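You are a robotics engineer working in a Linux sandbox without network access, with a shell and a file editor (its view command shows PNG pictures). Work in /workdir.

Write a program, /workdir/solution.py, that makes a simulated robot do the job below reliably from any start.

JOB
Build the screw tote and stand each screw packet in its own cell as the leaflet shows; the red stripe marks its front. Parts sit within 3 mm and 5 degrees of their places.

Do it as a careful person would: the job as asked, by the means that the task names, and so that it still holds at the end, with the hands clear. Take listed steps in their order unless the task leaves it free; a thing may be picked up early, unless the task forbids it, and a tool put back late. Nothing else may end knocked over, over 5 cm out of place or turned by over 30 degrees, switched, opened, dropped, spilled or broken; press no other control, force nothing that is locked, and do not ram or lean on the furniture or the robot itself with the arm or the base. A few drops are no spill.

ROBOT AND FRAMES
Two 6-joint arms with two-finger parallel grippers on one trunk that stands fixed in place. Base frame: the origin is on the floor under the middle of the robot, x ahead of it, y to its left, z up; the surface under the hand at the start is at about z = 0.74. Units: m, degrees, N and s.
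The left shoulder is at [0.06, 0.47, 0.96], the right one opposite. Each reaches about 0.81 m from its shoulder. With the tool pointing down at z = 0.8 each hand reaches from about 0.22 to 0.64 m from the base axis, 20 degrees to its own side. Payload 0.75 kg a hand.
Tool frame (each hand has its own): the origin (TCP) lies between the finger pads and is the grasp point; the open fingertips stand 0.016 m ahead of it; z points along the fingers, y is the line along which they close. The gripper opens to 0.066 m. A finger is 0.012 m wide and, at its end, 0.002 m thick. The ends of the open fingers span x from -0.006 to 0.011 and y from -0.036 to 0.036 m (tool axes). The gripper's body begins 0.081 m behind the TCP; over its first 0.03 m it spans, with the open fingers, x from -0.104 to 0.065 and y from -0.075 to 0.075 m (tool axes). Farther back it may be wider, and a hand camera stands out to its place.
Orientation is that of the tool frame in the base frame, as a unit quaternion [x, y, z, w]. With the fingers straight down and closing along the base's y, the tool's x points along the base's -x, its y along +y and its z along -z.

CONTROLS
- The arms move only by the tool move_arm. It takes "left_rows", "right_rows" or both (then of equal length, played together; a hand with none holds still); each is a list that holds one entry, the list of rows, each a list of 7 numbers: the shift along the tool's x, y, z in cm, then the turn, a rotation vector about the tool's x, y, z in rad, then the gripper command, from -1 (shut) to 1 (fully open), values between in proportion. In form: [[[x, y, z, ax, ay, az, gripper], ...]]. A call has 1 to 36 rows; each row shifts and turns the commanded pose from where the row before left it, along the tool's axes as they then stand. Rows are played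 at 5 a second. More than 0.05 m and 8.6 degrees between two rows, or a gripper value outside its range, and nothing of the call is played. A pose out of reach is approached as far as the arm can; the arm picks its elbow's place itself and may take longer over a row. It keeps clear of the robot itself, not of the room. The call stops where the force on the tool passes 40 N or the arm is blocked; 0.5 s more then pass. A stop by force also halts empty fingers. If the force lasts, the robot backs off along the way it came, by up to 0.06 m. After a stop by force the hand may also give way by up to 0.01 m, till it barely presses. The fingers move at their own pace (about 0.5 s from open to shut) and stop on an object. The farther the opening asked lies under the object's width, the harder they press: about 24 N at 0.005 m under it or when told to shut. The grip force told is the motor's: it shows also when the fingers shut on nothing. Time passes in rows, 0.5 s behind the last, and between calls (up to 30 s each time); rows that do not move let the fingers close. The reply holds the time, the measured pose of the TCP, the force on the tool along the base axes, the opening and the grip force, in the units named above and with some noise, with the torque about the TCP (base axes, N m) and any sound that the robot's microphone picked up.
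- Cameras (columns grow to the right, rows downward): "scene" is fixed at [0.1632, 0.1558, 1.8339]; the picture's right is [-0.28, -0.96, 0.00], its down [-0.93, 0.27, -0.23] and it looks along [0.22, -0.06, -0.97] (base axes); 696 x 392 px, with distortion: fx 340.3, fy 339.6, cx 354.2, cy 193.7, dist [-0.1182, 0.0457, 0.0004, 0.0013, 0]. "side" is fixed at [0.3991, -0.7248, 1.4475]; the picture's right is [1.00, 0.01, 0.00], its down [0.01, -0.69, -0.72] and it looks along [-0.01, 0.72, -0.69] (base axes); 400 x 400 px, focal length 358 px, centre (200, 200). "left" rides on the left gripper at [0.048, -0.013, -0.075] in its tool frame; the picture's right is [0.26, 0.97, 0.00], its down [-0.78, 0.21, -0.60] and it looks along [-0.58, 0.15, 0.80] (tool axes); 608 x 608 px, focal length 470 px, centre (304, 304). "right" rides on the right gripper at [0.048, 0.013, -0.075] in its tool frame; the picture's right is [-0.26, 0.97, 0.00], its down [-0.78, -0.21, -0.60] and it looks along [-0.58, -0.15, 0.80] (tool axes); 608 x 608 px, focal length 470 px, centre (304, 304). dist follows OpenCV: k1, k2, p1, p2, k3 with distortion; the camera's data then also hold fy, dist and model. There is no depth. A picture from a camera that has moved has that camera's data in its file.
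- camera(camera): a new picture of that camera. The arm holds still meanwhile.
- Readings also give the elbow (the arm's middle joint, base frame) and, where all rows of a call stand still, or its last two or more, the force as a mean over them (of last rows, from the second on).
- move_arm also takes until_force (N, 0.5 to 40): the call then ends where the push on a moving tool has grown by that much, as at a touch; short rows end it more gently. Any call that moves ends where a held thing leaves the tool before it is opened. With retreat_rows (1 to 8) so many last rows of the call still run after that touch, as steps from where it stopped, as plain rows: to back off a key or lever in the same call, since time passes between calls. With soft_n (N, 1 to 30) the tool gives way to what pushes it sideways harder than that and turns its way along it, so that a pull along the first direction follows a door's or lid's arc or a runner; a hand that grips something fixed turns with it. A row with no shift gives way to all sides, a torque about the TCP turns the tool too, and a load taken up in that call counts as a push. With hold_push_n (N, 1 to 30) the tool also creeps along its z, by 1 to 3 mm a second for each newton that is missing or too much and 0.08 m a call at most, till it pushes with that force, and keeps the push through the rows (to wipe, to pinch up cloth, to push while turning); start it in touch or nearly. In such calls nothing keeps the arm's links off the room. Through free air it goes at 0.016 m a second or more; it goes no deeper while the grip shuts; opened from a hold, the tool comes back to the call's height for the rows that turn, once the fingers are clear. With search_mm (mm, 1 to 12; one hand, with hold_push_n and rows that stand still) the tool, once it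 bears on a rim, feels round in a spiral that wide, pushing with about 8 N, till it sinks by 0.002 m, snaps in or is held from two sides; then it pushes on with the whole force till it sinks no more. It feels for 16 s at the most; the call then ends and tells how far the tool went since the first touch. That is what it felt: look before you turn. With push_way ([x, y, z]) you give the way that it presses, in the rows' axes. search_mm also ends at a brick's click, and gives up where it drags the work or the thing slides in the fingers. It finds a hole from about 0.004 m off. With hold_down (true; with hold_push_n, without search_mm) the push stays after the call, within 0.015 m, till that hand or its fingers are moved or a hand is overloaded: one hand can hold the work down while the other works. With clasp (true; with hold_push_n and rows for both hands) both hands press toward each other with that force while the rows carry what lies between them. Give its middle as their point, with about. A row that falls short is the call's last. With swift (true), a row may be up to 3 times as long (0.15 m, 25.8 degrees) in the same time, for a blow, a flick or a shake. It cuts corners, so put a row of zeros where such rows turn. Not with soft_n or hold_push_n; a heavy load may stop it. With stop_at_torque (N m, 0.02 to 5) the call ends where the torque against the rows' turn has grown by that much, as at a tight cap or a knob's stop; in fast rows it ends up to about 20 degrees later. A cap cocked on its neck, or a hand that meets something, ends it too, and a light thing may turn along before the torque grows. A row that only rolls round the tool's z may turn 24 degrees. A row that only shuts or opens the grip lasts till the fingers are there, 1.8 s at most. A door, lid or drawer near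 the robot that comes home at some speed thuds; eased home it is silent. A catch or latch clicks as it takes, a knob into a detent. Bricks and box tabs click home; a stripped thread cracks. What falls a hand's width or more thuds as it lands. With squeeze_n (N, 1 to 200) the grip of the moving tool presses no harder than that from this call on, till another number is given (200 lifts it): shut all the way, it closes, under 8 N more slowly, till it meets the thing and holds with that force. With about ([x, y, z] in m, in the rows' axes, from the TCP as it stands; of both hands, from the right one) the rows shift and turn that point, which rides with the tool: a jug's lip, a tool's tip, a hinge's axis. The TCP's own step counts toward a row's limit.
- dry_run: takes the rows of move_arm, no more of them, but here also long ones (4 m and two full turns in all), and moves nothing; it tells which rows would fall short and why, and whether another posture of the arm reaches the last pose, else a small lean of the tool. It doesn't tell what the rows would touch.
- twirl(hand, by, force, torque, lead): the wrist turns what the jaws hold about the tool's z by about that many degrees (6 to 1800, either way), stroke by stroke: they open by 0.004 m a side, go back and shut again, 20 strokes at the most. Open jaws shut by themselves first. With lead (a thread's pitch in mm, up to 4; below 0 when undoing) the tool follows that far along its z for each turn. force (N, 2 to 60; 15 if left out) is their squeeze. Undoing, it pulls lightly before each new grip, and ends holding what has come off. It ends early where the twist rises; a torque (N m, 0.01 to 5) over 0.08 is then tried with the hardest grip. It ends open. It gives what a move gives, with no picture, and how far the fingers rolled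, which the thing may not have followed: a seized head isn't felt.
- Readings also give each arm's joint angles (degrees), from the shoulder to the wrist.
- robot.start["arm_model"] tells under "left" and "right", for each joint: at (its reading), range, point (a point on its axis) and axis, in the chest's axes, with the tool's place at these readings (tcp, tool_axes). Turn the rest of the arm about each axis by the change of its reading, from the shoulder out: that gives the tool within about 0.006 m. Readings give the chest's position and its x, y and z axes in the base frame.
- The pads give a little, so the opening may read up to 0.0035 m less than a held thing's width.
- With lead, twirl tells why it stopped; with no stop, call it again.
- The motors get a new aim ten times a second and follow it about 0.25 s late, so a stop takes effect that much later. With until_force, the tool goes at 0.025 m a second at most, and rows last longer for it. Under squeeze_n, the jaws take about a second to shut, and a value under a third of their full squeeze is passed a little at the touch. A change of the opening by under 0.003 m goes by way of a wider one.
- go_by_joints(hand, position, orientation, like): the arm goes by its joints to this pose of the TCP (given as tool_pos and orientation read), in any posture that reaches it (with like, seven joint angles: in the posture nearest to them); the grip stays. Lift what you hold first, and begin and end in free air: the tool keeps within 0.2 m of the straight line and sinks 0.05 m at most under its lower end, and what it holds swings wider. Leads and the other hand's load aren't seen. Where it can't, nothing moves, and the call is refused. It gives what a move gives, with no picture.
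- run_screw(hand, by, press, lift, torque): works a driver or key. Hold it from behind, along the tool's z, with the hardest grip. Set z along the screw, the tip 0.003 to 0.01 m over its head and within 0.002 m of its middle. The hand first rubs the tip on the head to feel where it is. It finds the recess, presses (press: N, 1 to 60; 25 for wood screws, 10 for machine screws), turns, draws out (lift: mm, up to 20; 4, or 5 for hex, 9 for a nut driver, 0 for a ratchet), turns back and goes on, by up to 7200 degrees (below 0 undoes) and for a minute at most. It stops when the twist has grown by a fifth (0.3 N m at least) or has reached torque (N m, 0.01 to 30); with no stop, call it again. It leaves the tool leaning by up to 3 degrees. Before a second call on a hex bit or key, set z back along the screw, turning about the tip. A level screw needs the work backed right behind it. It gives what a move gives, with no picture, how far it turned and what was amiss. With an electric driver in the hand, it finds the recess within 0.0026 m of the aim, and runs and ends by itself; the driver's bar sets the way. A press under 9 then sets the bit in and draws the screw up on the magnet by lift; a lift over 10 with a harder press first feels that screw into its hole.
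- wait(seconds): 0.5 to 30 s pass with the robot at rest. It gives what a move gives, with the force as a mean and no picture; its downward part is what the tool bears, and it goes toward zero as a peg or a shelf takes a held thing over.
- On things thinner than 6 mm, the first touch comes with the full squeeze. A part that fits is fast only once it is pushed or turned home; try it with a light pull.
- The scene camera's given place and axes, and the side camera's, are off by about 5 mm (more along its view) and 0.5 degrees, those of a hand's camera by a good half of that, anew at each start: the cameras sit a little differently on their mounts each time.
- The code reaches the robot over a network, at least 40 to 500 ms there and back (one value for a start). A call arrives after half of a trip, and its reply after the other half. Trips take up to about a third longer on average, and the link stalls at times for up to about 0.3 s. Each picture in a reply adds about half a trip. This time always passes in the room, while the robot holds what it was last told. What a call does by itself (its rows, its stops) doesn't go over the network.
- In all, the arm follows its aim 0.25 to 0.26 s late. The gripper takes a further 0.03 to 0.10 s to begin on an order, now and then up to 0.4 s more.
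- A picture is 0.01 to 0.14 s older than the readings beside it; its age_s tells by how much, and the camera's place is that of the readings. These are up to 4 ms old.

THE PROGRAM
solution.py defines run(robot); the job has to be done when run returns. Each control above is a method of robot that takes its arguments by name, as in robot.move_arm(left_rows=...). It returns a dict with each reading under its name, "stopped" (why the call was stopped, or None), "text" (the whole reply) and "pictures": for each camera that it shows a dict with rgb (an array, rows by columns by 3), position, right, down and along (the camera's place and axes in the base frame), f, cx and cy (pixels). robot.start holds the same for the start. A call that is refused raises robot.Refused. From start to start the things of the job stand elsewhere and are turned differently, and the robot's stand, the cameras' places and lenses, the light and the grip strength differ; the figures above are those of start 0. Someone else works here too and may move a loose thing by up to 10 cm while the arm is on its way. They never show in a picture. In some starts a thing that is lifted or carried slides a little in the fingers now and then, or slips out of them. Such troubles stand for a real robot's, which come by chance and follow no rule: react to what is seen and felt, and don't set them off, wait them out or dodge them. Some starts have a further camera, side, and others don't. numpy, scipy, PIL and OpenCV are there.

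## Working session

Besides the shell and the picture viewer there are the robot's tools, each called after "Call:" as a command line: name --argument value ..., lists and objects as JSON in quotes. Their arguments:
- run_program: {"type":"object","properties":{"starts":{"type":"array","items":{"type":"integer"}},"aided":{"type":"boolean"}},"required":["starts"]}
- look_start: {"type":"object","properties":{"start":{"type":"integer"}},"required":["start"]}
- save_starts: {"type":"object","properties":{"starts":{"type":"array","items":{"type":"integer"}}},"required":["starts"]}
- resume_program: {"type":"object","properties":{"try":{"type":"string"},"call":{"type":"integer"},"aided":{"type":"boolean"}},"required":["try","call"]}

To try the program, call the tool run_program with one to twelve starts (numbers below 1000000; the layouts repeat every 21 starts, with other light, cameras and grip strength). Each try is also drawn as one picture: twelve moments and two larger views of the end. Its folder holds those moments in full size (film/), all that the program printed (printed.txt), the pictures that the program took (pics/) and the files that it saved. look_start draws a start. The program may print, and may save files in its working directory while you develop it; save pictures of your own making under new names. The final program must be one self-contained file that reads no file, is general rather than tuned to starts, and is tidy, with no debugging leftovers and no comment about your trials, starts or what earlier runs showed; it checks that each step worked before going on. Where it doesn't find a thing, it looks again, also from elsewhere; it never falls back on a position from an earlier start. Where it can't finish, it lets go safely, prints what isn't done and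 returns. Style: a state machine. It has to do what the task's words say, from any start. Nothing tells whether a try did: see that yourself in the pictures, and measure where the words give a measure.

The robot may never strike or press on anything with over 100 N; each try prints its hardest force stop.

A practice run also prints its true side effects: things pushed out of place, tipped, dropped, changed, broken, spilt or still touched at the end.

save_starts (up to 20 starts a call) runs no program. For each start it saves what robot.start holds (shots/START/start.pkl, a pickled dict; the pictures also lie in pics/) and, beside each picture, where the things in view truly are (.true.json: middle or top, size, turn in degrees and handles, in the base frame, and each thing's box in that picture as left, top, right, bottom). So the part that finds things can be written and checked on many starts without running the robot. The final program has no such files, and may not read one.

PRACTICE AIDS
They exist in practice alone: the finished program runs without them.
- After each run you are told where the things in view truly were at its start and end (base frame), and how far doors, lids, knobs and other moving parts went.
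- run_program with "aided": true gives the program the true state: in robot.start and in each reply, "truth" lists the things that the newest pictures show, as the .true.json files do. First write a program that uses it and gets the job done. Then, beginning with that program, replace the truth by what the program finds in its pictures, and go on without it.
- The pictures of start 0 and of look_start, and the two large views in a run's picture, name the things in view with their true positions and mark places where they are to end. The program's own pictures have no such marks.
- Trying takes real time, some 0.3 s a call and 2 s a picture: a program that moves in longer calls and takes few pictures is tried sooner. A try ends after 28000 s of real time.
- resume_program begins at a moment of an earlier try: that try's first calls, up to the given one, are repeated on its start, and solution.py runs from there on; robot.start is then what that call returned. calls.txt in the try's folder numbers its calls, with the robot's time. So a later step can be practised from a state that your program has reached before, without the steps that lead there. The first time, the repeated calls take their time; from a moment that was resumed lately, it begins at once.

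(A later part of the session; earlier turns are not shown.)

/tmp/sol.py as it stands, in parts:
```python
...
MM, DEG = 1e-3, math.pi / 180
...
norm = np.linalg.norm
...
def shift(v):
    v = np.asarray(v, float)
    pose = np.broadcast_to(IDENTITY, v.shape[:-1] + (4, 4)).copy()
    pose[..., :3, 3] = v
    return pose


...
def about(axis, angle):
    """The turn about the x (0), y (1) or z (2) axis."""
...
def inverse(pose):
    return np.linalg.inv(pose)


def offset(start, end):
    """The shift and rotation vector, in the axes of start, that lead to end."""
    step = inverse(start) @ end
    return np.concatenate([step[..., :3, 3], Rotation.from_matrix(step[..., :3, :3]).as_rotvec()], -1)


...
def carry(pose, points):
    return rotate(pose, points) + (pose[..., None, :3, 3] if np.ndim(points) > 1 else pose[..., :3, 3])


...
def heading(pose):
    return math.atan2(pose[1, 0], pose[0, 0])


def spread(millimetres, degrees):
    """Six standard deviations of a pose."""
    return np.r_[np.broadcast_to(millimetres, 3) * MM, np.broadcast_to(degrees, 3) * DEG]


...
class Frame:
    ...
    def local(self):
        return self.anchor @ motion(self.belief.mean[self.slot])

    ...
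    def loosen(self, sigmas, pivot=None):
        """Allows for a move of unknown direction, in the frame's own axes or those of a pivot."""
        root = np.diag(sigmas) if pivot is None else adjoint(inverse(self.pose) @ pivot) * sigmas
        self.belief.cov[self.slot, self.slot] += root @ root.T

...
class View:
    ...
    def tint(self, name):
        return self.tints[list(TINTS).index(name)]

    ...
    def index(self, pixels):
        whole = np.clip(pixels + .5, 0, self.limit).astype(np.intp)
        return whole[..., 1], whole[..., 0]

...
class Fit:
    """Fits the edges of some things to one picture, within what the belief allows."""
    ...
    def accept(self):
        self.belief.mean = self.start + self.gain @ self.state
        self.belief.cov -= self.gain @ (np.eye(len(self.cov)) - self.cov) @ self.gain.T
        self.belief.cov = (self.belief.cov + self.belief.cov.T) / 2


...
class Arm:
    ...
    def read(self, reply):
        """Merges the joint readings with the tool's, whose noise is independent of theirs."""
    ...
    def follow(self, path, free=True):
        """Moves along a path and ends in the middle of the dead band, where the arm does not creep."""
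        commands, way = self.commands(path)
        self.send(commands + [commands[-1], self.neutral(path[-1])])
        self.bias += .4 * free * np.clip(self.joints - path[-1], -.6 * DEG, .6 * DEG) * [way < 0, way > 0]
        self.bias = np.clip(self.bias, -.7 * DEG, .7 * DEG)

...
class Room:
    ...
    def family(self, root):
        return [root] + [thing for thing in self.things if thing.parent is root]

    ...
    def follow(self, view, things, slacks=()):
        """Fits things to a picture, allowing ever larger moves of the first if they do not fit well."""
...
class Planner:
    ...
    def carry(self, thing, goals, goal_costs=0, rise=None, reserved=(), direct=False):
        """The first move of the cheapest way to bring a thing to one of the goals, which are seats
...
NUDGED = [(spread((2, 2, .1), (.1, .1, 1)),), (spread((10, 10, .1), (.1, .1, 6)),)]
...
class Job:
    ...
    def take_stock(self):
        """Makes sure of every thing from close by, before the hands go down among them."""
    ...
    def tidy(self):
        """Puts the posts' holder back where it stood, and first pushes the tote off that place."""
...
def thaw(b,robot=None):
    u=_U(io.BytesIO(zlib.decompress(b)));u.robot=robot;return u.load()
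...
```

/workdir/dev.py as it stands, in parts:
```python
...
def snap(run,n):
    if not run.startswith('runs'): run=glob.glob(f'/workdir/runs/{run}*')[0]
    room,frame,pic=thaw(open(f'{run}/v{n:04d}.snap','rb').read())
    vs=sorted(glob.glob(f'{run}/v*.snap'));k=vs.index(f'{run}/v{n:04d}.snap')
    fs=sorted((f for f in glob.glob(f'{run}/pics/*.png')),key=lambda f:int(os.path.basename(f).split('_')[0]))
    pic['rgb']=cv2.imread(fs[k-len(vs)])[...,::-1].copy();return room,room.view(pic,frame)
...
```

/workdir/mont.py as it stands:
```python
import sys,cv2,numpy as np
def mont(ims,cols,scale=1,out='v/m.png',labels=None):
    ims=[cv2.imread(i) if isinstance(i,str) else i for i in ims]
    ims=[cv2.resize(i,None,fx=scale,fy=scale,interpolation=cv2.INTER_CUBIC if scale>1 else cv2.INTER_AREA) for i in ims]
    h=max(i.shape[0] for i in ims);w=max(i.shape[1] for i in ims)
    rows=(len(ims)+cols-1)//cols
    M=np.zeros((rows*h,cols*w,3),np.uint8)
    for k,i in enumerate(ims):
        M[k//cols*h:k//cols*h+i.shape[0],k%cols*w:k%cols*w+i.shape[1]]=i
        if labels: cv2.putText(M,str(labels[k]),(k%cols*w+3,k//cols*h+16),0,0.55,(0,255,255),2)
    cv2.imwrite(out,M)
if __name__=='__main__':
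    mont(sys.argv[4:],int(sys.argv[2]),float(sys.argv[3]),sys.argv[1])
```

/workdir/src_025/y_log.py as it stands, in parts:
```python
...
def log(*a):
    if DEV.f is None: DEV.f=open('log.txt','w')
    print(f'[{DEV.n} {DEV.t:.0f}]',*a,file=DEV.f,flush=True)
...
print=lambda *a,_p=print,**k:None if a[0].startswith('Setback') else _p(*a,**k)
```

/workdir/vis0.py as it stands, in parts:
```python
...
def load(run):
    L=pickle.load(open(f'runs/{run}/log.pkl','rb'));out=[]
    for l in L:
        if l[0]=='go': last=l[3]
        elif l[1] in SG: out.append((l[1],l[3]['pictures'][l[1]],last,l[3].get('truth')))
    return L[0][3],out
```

```bash
cd /workdir && cat > tr.py <<'E'
from dev import *
def trace(d,names):
    o=[]
    last={}
    for f in sorted(glob.glob(d+'/v*.snap')):
        n=int(os.path.basename(f)[1:5])
        if n<480: continue
        room,_,pic=thaw(open(f,'rb').read());T=pic['truth']
        fl=[t for t in T if t['name']=='tote floor']
        if not fl: continue
        F=shift(fl[0]['centre'])@about(2,heading(room.floor.pose) if abs(heading(room.floor.pose)/DEG-fl[0]['yaw'])<.6 else fl[0]['yaw']*DEG)
        for t in T:
            k=t['name'][:3]
            if k in names and t['centre'][2]>.785:
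                p=carry(inverse(F),np.array(t['centre']))/MM;held=any(a.held and a.held.name[:3]==k for a in room.arms)
                if abs(p[0])<80 and abs(p[1])<45 and (k not in last or np.abs(last[k][0]-p).max()>1.1 or last[k][1]!=held):
                    o.append(f"{k}@{n}{'H'*held} {p[0]:.1f},{p[1]:.1f},{p[2]-42:.0f} t{t['tilt']}");last[k]=(p,held)
    print(d[14:],' | '.join(o))
for d in sorted(glob.glob(f'runs/{sys.argv[1]}*')): trace(d,sys.argv[2:])
E
python3 tr.py 025 red; W=130 ./lg 025_start45 688 725 'STATE|move|ERR|red' | tail -22
```

```text
41 red@733H -64.4,-31.2,82 t0 | red@737H -63.4,-32.2,54 t0 | red@742H -64.4,-30.2,0 t0 | red@745 -64.4,-30.2,0 t0 | red@830 -67.4,-30.2,0 t0 | red@974 -68.6,-29.4,0 t0 | red@988 -67.9,-31.0,0 t0
42 red@703H -65.2,-30.6,79 t1 | red@714H -67.2,-29.6,54 t0 | red@722H -68.2,-29.6,2 t1 | red@726 -68.1,-29.7,0 t0
43 red@666H -65.8,-29.5,79 t1 | red@669H -65.8,-30.4,54 t0 | red@675H -64.8,-29.4,0 t0 | red@678 -64.8,-29.4,0 t0 | red@814 -69.9,-28.2,0 t0 | red@825 -70.0,-29.5,0 t0
44 red@878H -65.1,-27.8,78 t0 | red@883H -67.1,-28.8,54 t1 | red@889H -67.1,-27.8,1 t1 | red@892 -68.1,-27.8,0 t0 | red@913 -67.3,-30.4,0 t0
45 red@685H -64.4,-33.1,80 t0 | red@688H -65.5,-30.1,54 t1 | red@694H -63.5,-29.1,0 t0 | red@697 -63.5,-29.1,0 t0 | red@734 -71.5,-29.3,0 t0 | red@1007 -71.8,-27.6,0 t0 | red@1034 -71.5,-29.3,0 t0 | red@1065 -71.5,-30.8,0 t0
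47 red@585H -62.1,-30.7,74 t1 | red@593H -64.1,-29.7,51 t0 | red@598H -66.1,-28.7,0 t0 | red@601 -67.1,-29.7,0 t0 | red@822 -67.0,-31.1,0 t0
48 red@626H -64.7,-31.6,78 t0 | red@633H -64.7,-30.6,52 t0 | red@639H -65.7,-29.6,0 t0 | red@643 -65.8,-29.5,0 t0 | red@759 -67.0,-29.0,0 t0 | red@871 -66.0,-30.3,0 t0 | red@881 -65.4,-31.5,0 t0
49 red@749H -66.0,-26.0,80 t0 | red@754H -64.0,-28.0,53 t1 | red@759H -66.0,-28.0,0 t0 | red@762 -65.9,-28.2,0 t0 | red@841 -70.0,-28.1,0 t0 | red@852 -70.5,-30.8,0 t0 | red@864 -69.1,-30.6,0 t0
50 red@682H -65.0,-32.0,80 t1 | red@692H -64.0,-30.0,49 t0 | red@698H -65.0,-30.0,0 t1 | red@702 -65.0,-31.1,0 t0 | red@915 -64.9,-33.3,0 t0
51 red@655H -64.9,-31.2,81 t0 | red@665H -64.9,-30.2,51 t0 | red@672H -64.9,-29.3,0 t1 | red@676 -64.9,-29.3,0 t0 | red@894 -64.4,-31.4,0 t0
52 red@729H -66.2,-29.5,80 t1 | red@734H -65.2,-28.5,55 t0 | red@740H -65.2,-29.5,0 t0 | red@743 -65.2,-28.5,0 t0 | red@777 -70.2,-27.5,0 t0
53 
[698 1219] STATE pick yellow packet
[699 1224] move right rows15 to [501.6 -183 857.3] err [-0.2 -1.5 5.2] dq [-0.17 -0.83 0.51 0.12 -0.02 -0.06] w 0.0634
[704 1229] move right rows1 to [501.2 -181.6 853.1] err [-0.5 -0 1 ] dq [0.04 -0.17 0.09 -0.06 0.07 0.04] w 0.063
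[705 1231] move right rows5 to [498.7 -174.5 827.9] err [-1.5 -0 2.9] dq [0.07 -0.57 0.47 0.02 -0 0.16] w 0.063
[706 1232] move right rows1 to [500 -177.1 825.7] err [-0.2 -2.6 0.8] dq [-0.19 -0.31 0.4 -0.15 -0 -0.11] w 0.063
[707 1234] move right rows1 to [500.5 -174.7 826.3] err [0.3 -0.2 1.4] dq [-0.12 -0.32 0.39 0.33 -0.4 -0.14] w 0.063
[708 1236] move right rows5 to [498.1 -168.2 801.5] err [-0.9 0.7 -2.2] dq [0.1 0.17 0.13 0.08 -0.25 -0.16] w 0.063
[709 1237] move right rows1 to [500.2 -167.7 807.8] err [1.2 1.2 4.1] dq [0.04 -0.43 0.01 0.09 -0.16 0.03] w 0.063
[710 1238] move right rows1 to [500 -168.5 804 ] err [1 0.4 0.3] dq [-0.01 0.11 -0.26 -0.01 0.03 0.05] w 0.063
[711 1240] move right rows1 to [500 -168 804.5] err [1 0.9 0.7] dq [0.01 -0.01 -0.1 0.1 -0.18 -0.04] w 0.063
[713 1243] move right rows5 to [500 -169 826.2] err [0 -0.9 -3.3] dq [-0.02 0.29 0.09 -0.19 -0.22 -0.19] w 0.0515
[713 1243] STATE insert yellow packet
[714 1248] move left rows17 to [270.8 549.6 1001.2] err [0.7 -0.7 1.2] dq [-0.02 0.16 -0.36 -0.25 0.39 0.31] w 0.0544
[716 1259] move right rows42 to [361.4 35 898.5] err [-1.1 -1.6 -4.2] dq [-0.05 0 0.72 0.21 -0.2 0.27] w 0.0515
[718 1260] ERR yellow packet True [0.99 -3.48 75.39 -0.48 -0.24 -0.31] sd [0.7 0.65 0.32 0.67 0.66 0.22]
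[719 1262] move right rows2 to [362.6 37.8 890.2] err [-0.5 1.1 -0.6] dq [0.09 0.58 -1 0.04 0.68 -0.02] w 0.0515
[720 1263] move right rows1 to [361.8 36.8 883.3] err [-1.3 0 -4.5] dq [0.11 0.3 0.28 -0.01 -0.23 0.17] w 0.0515
[721 1265] move right rows1 to [361.7 37.3 886.2] err [-1.4 0.5 -1.6] dq [0.09 0.05 0.17 0.14 -0.14 0.06] w 0.0515
[722 1266] move right rows1 to [362.2 35.9 889.6] err [-0.9 -0.8 1.8] dq [0.01 -0.69 0.97 0.1 -0.47 0.27] w 0.0515
[723 1267] move right rows1 to [362.5 36 891.8] err [-0.6 -0.8 4 ] dq [0 -0.44 0.07 0.08 0.37 0.18] w 0.0515
[724 1268] move right rows1 to [362.6 36.9 889.3] err [-0.5 0.2 1.5] dq [0.02 -0.51 0.69 0.08 -0.54 -0.05] w 0.0515
[725 1271] move right rows9 to [363.3 33.9 871.7] err [0.2 -2.9 -5.1] dq [-0.14 0.26 0.42 -0.01 0.08 -0.16] w 0.0515
```

```bash
cd /workdir && W=130 ./lg 025_start45 726 735 'STATE|move|ERR|red'; cat > t.py <<'E'
from dev import *
import re
R=collections.defaultdict(list)
for d in sorted(glob.glob('runs/02[35]*')):
    for l in open(d+'/log.txt'):
        m=re.match(r'\[(\d+) \d+\]\s+ERR (.*) True \[(.*?)\]',l)
        if not m: continue
        e=np.array(m[3].split(),float)
        if e[2]>3 or 'packet' not in m[2]: continue
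        room,_,pic=thaw(open(f'{d}/v{int(m[1]):04d}.snap','rb').read());T=pic.get('truth')
        if not T: continue
        fl=[t for t in T if t['name']=='tote floor'];pk=[t for t in T if t['name'][:3]==m[2][:3]]
        if fl and pk:
            F=shift(fl[0]['centre'])@about(2,np.clip(heading(room.floor.pose)/DEG,fl[0]['yaw']-.5,fl[0]['yaw']+.5)*DEG);p=carry(inverse(F),np.array(pk[0]['centre']))/MM
            aim=np.array([round(p[0]/65.4)*65.4,np.sign(p[1])*29]);R[m[2]].append(np.r_[e[:2],p[:2]-aim-e[:2]])
for k,v in R.items(): v=np.array(v);print(k,len(v),v.mean(0),v.std(0))
E
python3 t.py
```

```text
[726 1271] ERR yellow packet True [3.3 -0.48 49.37 -0.2 -0.55 -0.02] sd [0.59 0.53 0.28 0.56 0.56 0.19]
[727 1274] move right rows5 to [360.9 35.2 850.3] err [-2.3 -1.8 -10 ] dq [0.07 0.9 0.09 0.15 0.17 0.06] w 0.0515
[728 1276] move right rows5 to [363 36.3 833.8] err [-0.2 -0.7 -4.5] dq [-0.02 0.85 -0.85 0.07 0.74 0.08] w 0.0515
[729 1278] move right rows5 to [363.2 36.1 822.2] err [-0 -1 0.5] dq [0.08 0.08 -0.23 -0.35 0.55 0.01] w 0.0515
[730 1280] move right rows2 to [362.9 37 823 ] err [-0.3 -0.1 3.1] dq [0.1 -0.28 -0.03 -0.21 0.35 -0.04] w 0.0515
[731 1280] ERR yellow packet True [-0.8 -0.01 0.3 0.36 0.21 0.08] sd [0.55 0.49 0.26 0.52 0.53 0.18]
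[733 1284] move right rows7 to [350.7 40.4 876.2] err [0.4 1.6 1.4] dq [0 0.21 -0.68 0.13 0.23 0.03] w 0.0545
[734 1284] STATE choose yellow packet
[735 1284] STATE pick purple packet
red packet 11 [ 0.16  0.28 -0.33 -0.42] [0.84 0.67 0.82 0.88]
yellow packet 11 [-0.61  0.48  0.22 -0.39] [0.78 0.7  0.51 0.75]
```

```bash
cd /workdir && python3 -c "
import cv2,numpy as np
d='runs/025_start45/'
cv2.imwrite('v/a.png',np.hstack([cv2.imread(d+f'o{n:04d}.jpg') for n in (731,734)]))"
```

```text
(no output)
```

View /workdir/v/a.png

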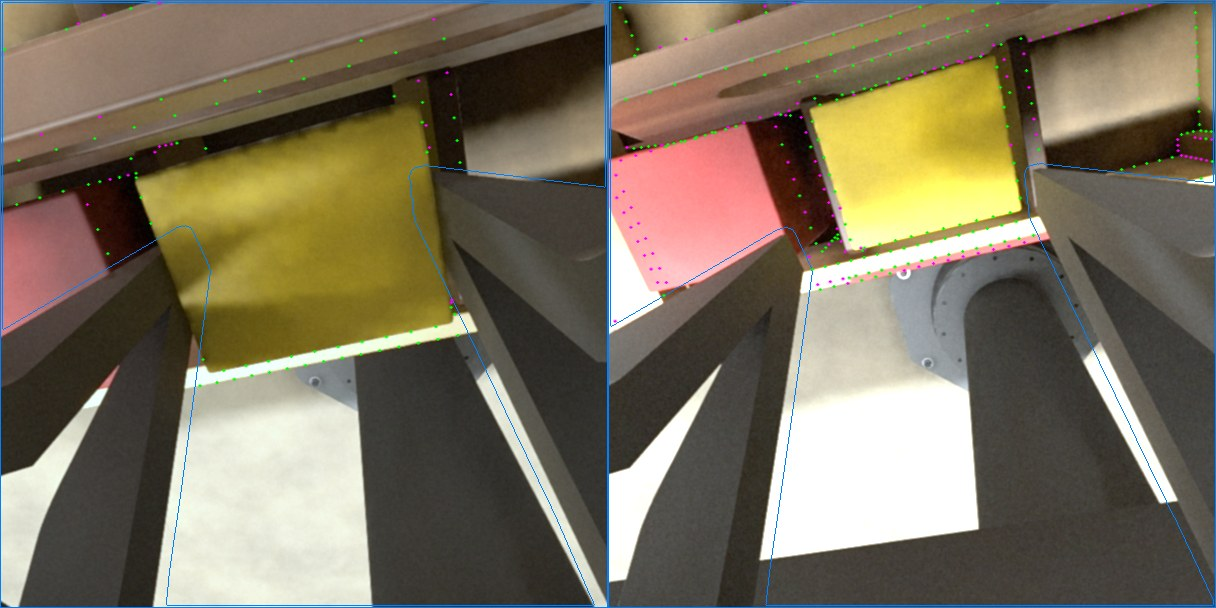

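```bash
cd /workdir && cat > t.py <<'E'
from dev import *
from scipy.signal import find_peaks
acc=[];K=5
cells=dict(red=(-1,-1),yellow=(0,-1),green=(1,-1),blue=(-1,1),orange=(0,1),purple=(1,1))
for d in sorted(glob.glob('runs/025*'))[:11]:
    f=sorted(glob.glob(d+'/s*take_stock.snap'))[0];r,v=snap(d,int(os.path.basename(f)[1:5]));P={}
    for c in ('purple','blue','green','red'):
        m=cv2.morphologyEx(v.tint(c).astype(np.uint8),cv2.MORPH_OPEN,np.ones((9,9),np.uint8));_,_,st,mid=cv2.connectedComponentsWithStats(m);P[c]=[(a,p) for a,p in zip(st[1:,4],mid[1:]) if 500<a<2500]
    four=min(itertools.product(*P.values()),key=lambda q:norm(q[0][1]-q[1][1]-q[2][1]+q[3][1]))
    H=cv2.getPerspectiveTransform(np.float32([p for _,p in four]),np.float32([(700+K*66.5*cells[c][0],450-K*28*cells[c][1]) for c in P]))
    acc.append(cv2.warpPerspective(v.image,H,(1400,900),flags=cv2.INTER_CUBIC))
A=np.mean(acc,0);g=A.max(2)
def show(name,p,c): k,_=find_peaks(-p,prominence=.01);print(name,((k-c)/K).round(1))
show('x through packets',g[450-190:450-90].mean(0),700);show('x through pegs',g[450-314:450-306].mean(0),700)
show('y through packets',g[:,650:750].mean(1),450);show('y through pegs',g[:,700+531:700+539].mean(1),450)
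E
python3 t.py
```

```text
x through packets [-123.2 -118.   -92.4  -40.8  -34.2   34.4   41.8   91.2   95.8  117.8  123.4]
x through pegs [-123.2 -118.  -110.4 -103.8  -96.8   96.4  103.6  110.4  117.6  123. ]
y through packets [-78.2 -65.4 -58.6 -49.4   0.8  49.8  58.4  65.4  69.6  78.2  88.8]
y through pegs [-78.4 -73.8 -65.2 -58.6  58.8  65.2  73.8  78.4  88.6]
```

```bash
cd /workdir
cat > t.py <<'E'
from dev import *
import re
R=collections.defaultdict(list)
for d in sorted(glob.glob('runs/025*'))[int(sys.argv[1]):11:2]:
    L=open(d+'/log.txt').read()
    ns=[int(m) for m in re.findall(r'\[(\d+) \d+\]\s+SEATED',L)]
    for n in sorted(set(ns))[3::3]:
        if not os.path.exists(f'{d}/v{n:04d}.snap'): continue
        r,v=snap(d,n)
        if v.frame is r.overhead: continue
        fit=r.follow(v,r.family(r.floor),NUDGED);mean,cov=r.belief.mean.copy(),r.belief.cov.copy()
        for t,(c,s) in fit.shares.items():
            if t is r.floor or c<15: continue
            pk=t.shape.kind=='packet';row=[c,s]
            for fake in (0,1):
                r.belief.mean,r.belief.cov=mean.copy(),cov.copy();a=t.anchor;l=t.local
                if fake: t.anchor=shift([.004,0,0] if pk else [0,0,-.005])@a
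                q0=Fit(v,[t],r.present).merit;t.loosen(spread((4,4,0),(0,0,3)) if pk else spread((0,0,6),(1,2,0)))
                f=Fit(v,[t],r.present);f.accept();row+=[q0,f.merit,norm(offset(l,t.local)[:3])/MM];t.anchor=a
            R[t.shape.kind].append(row)
pickle.dump(dict(R),open(f'/tmp/a{sys.argv[1]}.pkl','wb'))
E
export OMP_NUM_THREADS=1 OPENBLAS_NUM_THREADS=1; python3 t.py 0 & python3 t.py 1; wait; cat > t2.py <<'E'
import pickle,numpy as np
np.set_printoptions(precision=2,suppress=True,linewidth=200)
A,B=(pickle.load(open(f'/tmp/a{i}.pkl','rb')) for i in (0,1))
for k in A:
    v=np.array(A[k]+B[k]);g=v[:,3]-v[:,2];h=v[:,6]-v[:,5]
    print(k,len(v),'share pct1,5,25',np.percentile(v[:,1],[1,5,25]),'false',[int(((g>t)&(v[:,4]>2.3)&(v[:,3]>.6)).sum()) for t in (0,.1,.2)],'hit',[round(float(((h>t)&(v[:,7]<2)&(v[:,6]>.6)).mean()),2) for t in (0,.1,.2)],'q0fake',np.percentile(v[:,5],[25,50,75]))
E
python3 t2.py
```

```text
post 61 share pct1,5,25 [0.12 0.44 0.76] false [2, 1, 1] hit [0.75, 0.74, 0.72] q0fake [0.4  0.54 0.65]
long wall 52 share pct1,5,25 [0.38 0.56 0.81] false [2, 1, 0] hit [0.6, 0.6, 0.6] q0fake [0.04 0.15 0.31]
divider 61 share pct1,5,25 [0.29 0.38 0.65] false [7, 3, 3] hit [0.77, 0.74, 0.74] q0fake [0.2 0.3 0.4]
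short wall 12 share pct1,5,25 [0.4  0.64 0.95] false [0, 0, 0] hit [0.25, 0.25, 0.25] q0fake [-0.    0.03  0.07]
handle 25 share pct1,5,25 [0.32 0.32 0.55] false [7, 4, 2] hit [0.32, 0.32, 0.32] q0fake [0.28 0.31 0.38]
rail 29 share pct1,5,25 [0.32 0.34 0.61] false [0, 0, 0] hit [0.93, 0.93, 0.93] q0fake [0.07 0.18 0.25]
packet 45 share pct1,5,25 [0.25 0.29 0.5 ] false [16, 15, 12] hit [0.58, 0.58, 0.49] q0fake [0.4  0.45 0.57]
```

```bash
cd /workdir && python3 - <<'E'
s=open('t.py').read()
s=s.replace("""ns=[int(m) for m in re.findall(r'\\[(\\d+) \\d+\\]\\s+SEATED',L)]""","""ns=[int(m) for m,c in re.findall(r'fit@(\\d+) floor n(\\d+)',L[L.index('STATE tidy'):]) if int(c)>600]""").replace("[3::3]","[:2]")
s=s.replace("t.anchor=a\n","t.anchor=a\n                if pk and not fake: cmp(d,n,r,t,q0,f.merit)\n").replace("R=coll","""def cmp(d,n,r,t,q0,q):
    T=thaw(open(f'{d}/v{n:04d}.snap','rb').read())[2]['truth'];fl=[u for u in T if u['name']=='tote floor'];pk=[u for u in T if u['name'][:3]==t.name[:3]]
    if fl and pk:
        F=shift(fl[0]['centre'])@about(2,np.clip(heading(r.floor.pose)/DEG,fl[0]['yaw']-.5,fl[0]['yaw']+.5)*DEG);p=carry(inverse(F),np.array(pk[0]['centre']))/MM
        print(f'{p[0]:.0f},{p[1]:.0f}:',(t.local[:2,3]/MM-p[:2]).round(1),f'{q0:.2f}>{q:.2f}',end=' | ')
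R=coll""")
open('t.py','w').write(s)
E
export OMP_NUM_THREADS=1 OPENBLAS_NUM_THREADS=1; python3 t.py 0 & python3 t.py 1; wait; echo; python3 t2.py
```

```text
-68,-31: [0.6 1.4] 0.15>0.90 | 1,-30: [-1.6  1.4] 0.96>0.94 | -70,-30: [-0.7  0.8] 0.51>0.95 | -2,-29: [ 0.2 -0.4] 0.70>0.92 | -72,-30: [-0.8  0.1] 0.53>0.56 | -2,-32: [1.2 1.9] 0.50>1.00 | -66,-31: [-0.3  1.8] 0.95>0.91 | 1,-30: [-0.3  1.1] 0.94>0.96 | -65,-33: [-0.4  2.3] 0.48>0.83 | 0,-31: [-0.8  1.9] 0.70>1.00 | -68,-30: [1.3 0.9] 0.86>0.95 | -1,-29: [0.4 0.4] 0.91>0.94 | -68,-30: [0.7 0.9] 0.80>0.96 | -3,-30: [0.8 0.4] 0.50>0.73 | -67,-30: [1.7 1. ] 0.92>0.92 | -0,-31: [-0.3  2. ] 0.95>0.97 | -69,-31: [-0.7  1. ] 0.22>1.00 | 0,-30: [-0.1  1.3] 0.90>0.96 | -65,-31: [-0.1  1.7] 0.92>0.94 | 2,-31: [-2.1  1.8] 0.89>0.90 | 
long wall 10 share pct1,5,25 [0.22 0.3  0.62] false [1, 0, 0] hit [0.7, 0.7, 0.7] q0fake [0.21 0.26 0.3 ]
handle 10 share pct1,5,25 [0.44 0.46 0.53] false [2, 2, 2] hit [0.8, 0.7, 0.6] q0fake [0.29 0.41 0.56]
packet 40 share pct1,5,25 [0.12 0.21 0.44] false [11, 11, 11] hit [0.47, 0.47, 0.47] q0fake [0.39 0.46 0.6 ]
rail 20 share pct1,5,25 [0.17 0.3  0.56] false [0, 0, 0] hit [1.0, 0.9, 0.85] q0fake [0.2  0.25 0.43]
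post 30 share pct1,5,25 [0.16 0.33 0.65] false [1, 0, 0] hit [0.2, 0.2, 0.17] q0fake [0.56 0.68 0.76]Traceback (most recent call last):
  File "/workdir/t2.py", line 5, in <module>
    v=np.array(A[k]+B[k]);g=v[:,3]-v[:,2];h=v[:,6]-v[:,5]
                    ~^^^
KeyError: 'short wall'
```

```bash
cd /workdir && cat > ph.py <<'E'
"""ph.py RUN: true packet offsets from their places before tidy and at the end (floor pose from all posts)"""
from dev import *
A=[]
for d in sorted(glob.glob(f'runs/{sys.argv[1]}*')):
    ts=[int(os.path.basename(f)[1:5]) for f in sorted(glob.glob(d+'/s*tidy.snap'))];out=[{},{}]
    if not ts or ts[0]<400: continue
    for f in sorted(glob.glob(d+'/v*.snap')):
        n=int(os.path.basename(f)[1:5])
        if n<ts[0]-60: continue
        room,_,pic=thaw(open(f,'rb').read());T=pic['truth'] or []
        ps=np.array([t['centre'] for t in T if 'post' in t['name']]);fl=[t for t in T if t['name']=='tote floor']
        if not fl: continue
        F=shift(fl[0]['centre'])@about(2,fl[0]['yaw']*DEG);p=carry(inverse(F),np.vstack([ps.reshape(-1,3),[fl[0]['centre']]]))[:,:2];q=np.sign(p.round(2))*[.107,.062]
        a=np.sum((q-q.mean(0))[:,0]*(p-p.mean(0))[:,1]-(q-q.mean(0))[:,1]*(p-p.mean(0))[:,0])/(np.sum((q-q.mean(0))**2)+.004);F=F@about(2,a);p=carry(inverse(F),np.vstack([ps.reshape(-1,3),[fl[0]['centre']]]))[:,:2];F=F@shift(np.r_[(p-q).mean(0),0])
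        for t in T:
            if 'packet' in t['name'] and abs(t['centre'][2]-.791)<.002:
                p=carry(inverse(F),np.array(t['centre']))[:2]/MM
                out[int(fl[0]['centre'][0]>.375)][t['name'][:3]]=p-[round(p[0]/66.5)*66.5,np.sign(p[1])*28]
    print(d[14:],' | '.join(f"{k} {out[0].get(k,np.full(2,np.nan)).round(1)}>{v.round(1)}" for k,v in sorted(out[1].items())))
    A+=[v-out[0][k] for k,v in out[1].items() if k in out[0]]
print(np.mean(A,0),np.std(A,0))
E
python3 ph.py 025 | sed 's/  */ /g; s/\[ /[/g'; W=140 ./lg 025_start50 890 915 'STATE|move|floor'
```

```text
41 red [-2.4 -1.8]>[-2.2 -2.3] | yel [0.1 -1. ]>[0.4 -1.6]
42 red [-2.3 -2. ]>[-1.5 -1.9] | yel [-0.8 -1.4]>[-1. -1.]
43 gre [-2.9 -1.1]>[1.1 -0.7] | red [-3. -0.8]>[-3.1 -1.3] | yel [-1.5 -0.4]>[-1.5 -0.7]
44 red [-1.2 -0.2]>[-1. -1.1] | yel [-2.7 -0.4]>[-2.5 -1.6]
45 red [nan nan]>[-4.6 -1.5] | yel [nan nan]>[-0.9 -3.3]
47 red [-0.7 -2.1]>[-0.7 -2.3] | yel [-0.2 -1.4]>[-0.2 -2.2]
48 red [-0.4 -1.6]>[0.7 -3.1] | yel [0.1 -0.4]>[0.2 -2. ]
49 red [-3.4 -0.4]>[-2.9 -2.7] | yel [-0.9 -0.6]>[-0.3 -1.8]
50 red [0.9 -3.1]>[1.6 -4.6] | yel [-0.6 -1. ]>[0.1 -2.2]
51 red [1.5 -1.5]>[1.6 -2.3] | yel [2. -1.]>[2.2 -2.1]
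52 red [-3.9 0.8]>[-3.9 -0.2] | yel [0.5 -2.8]>[0.7 -3.6]
[0.46 -0.83] [0.86 0.64]
[890 1478] fit@890 floor n364 q0.66 z4 [-0 -0.1 -0.1 -0 -0 0 ]
[890 1478] STATE tidy purple packet
[891 1485] move right rows27 to [269.7 -548.7 999 ] err [-0.2 0.9 -1 ] dq [0.13 0.15 0.08 0.08 0.08 -0.02] w 0.0546
[892 1492] move left rows29 to [252.4 8.1 791.9] err [0.2 -1.4 -2.7] dq [-0.14 0.59 -0.52 0.31 0.07 -0.04] w 0.0544
[895 1495] move left rows3 to [251.6 10.9 765.5] err [-0.7 1.7 0.6] dq [-0 -0.17 0.21 -0.05 0.29 -0.2 ] w 0.0659
[896 1496] move left rows1 to [252.1 9.1 765.7] err [-0.2 -0.2 0.7] dq [-0 -0.18 0.19 -0.07 -0.24 -0.02] w 0.0659
[897 1501] move left rows17 to [330.1 1.4 765.1] err [-19.2 -7.9 0.2] dq [-1.82 -0.03 -0.07 -1.24 0.9 0.03] w 0.0659
[898 1503] move left rows4 to [347 0.3 765.3] err [-21.5 -9 0.3] dq [-1.97 -0 -0.16 -1.45 1.27 -0.37] w 0.0659
[899 1505] move left rows7 to [305.9 -0.3 820.6] err [-1.1 -0.6 5.3] dq [-0.2 -0.64 0.12 0.17 0.25 -0.13] w 0.0659
[899 1505] STATE tidy purple packet
[900 1512] move left rows21 to [317.5 115.8 878.1] err [-1.2 -0.1 2.4] dq [-0 -0.38 -0.04 -0.59 0.5 0.47] w 0.0659
[902 1513] fit@902 floor n537 q0.68 z5 [10.2 0.8 -0.2 0.3 -0.2 -1.1]
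[903 1517] move left rows10 to [332.3 -0.7 793.4] err [-0.9 -0.3 0.2] dq [-0.1 0.1 -0.32 -0.36 0.44 0.43] w 0.0659
[905 1519] move left rows3 to [332.9 1.1 761.6] err [-0.2 1.9 -1.8] dq [0.11 0.18 -0.15 -0.71 0.36 0.49] w 0.0659
[906 1520] move left rows1 to [332.4 -2.1 767.9] err [-0.7 -1.3 4.5] dq [-0.06 -0.61 0.16 -0.24 -0.05 0.16] w 0.0659
[907 1521] move left rows1 to [334 0.4 765.1] err [0.8 1.1 1.6] dq [0.06 -0.21 0.13 0.09 0.25 -0.33] w 0.0659
[908 1522] move left rows1 to [332.7 -1.1 762.2] err [-0.5 -0.4 -1.3] dq [0.01 0.14 -0.08 -0.22 -0.15 0.27] w 0.0659
[909 1527] move left rows18 to [418.4 -8.9 758.9] err [-16.7 -8.2 -4.5] dq [-1.64 0.27 -0.07 -1.37 0.47 0.03] w 0.0659
[910 1529] move left rows3 to [432.8 -9.9 760 ] err [-19 -9.2 -3.4] dq [-1.84 -0.08 0.39 -1.33 0.37 -0.17] w 0.0659
[911 1531] move left rows7 to [392.2 -9.6 813 ] err [-0.6 0.4 3 ] dq [-0.09 -0.48 0.41 0.26 -0 -0.46] w 0.0659
[911 1531] STATE tidy purple packet
[912 1537] move right rows15 to [444.6 -113 886 ] err [-0.9 -0.2 -1.6] dq [0.02 0.06 0.26 0.25 -0.12 -0.53] w 0.0546
[915 1539] fit@915 floor n641 q0.64 z11 [2.3 -0.7 -0.2 0.3 0.5 -0.8]
[915 1539] STATE pick holder
```

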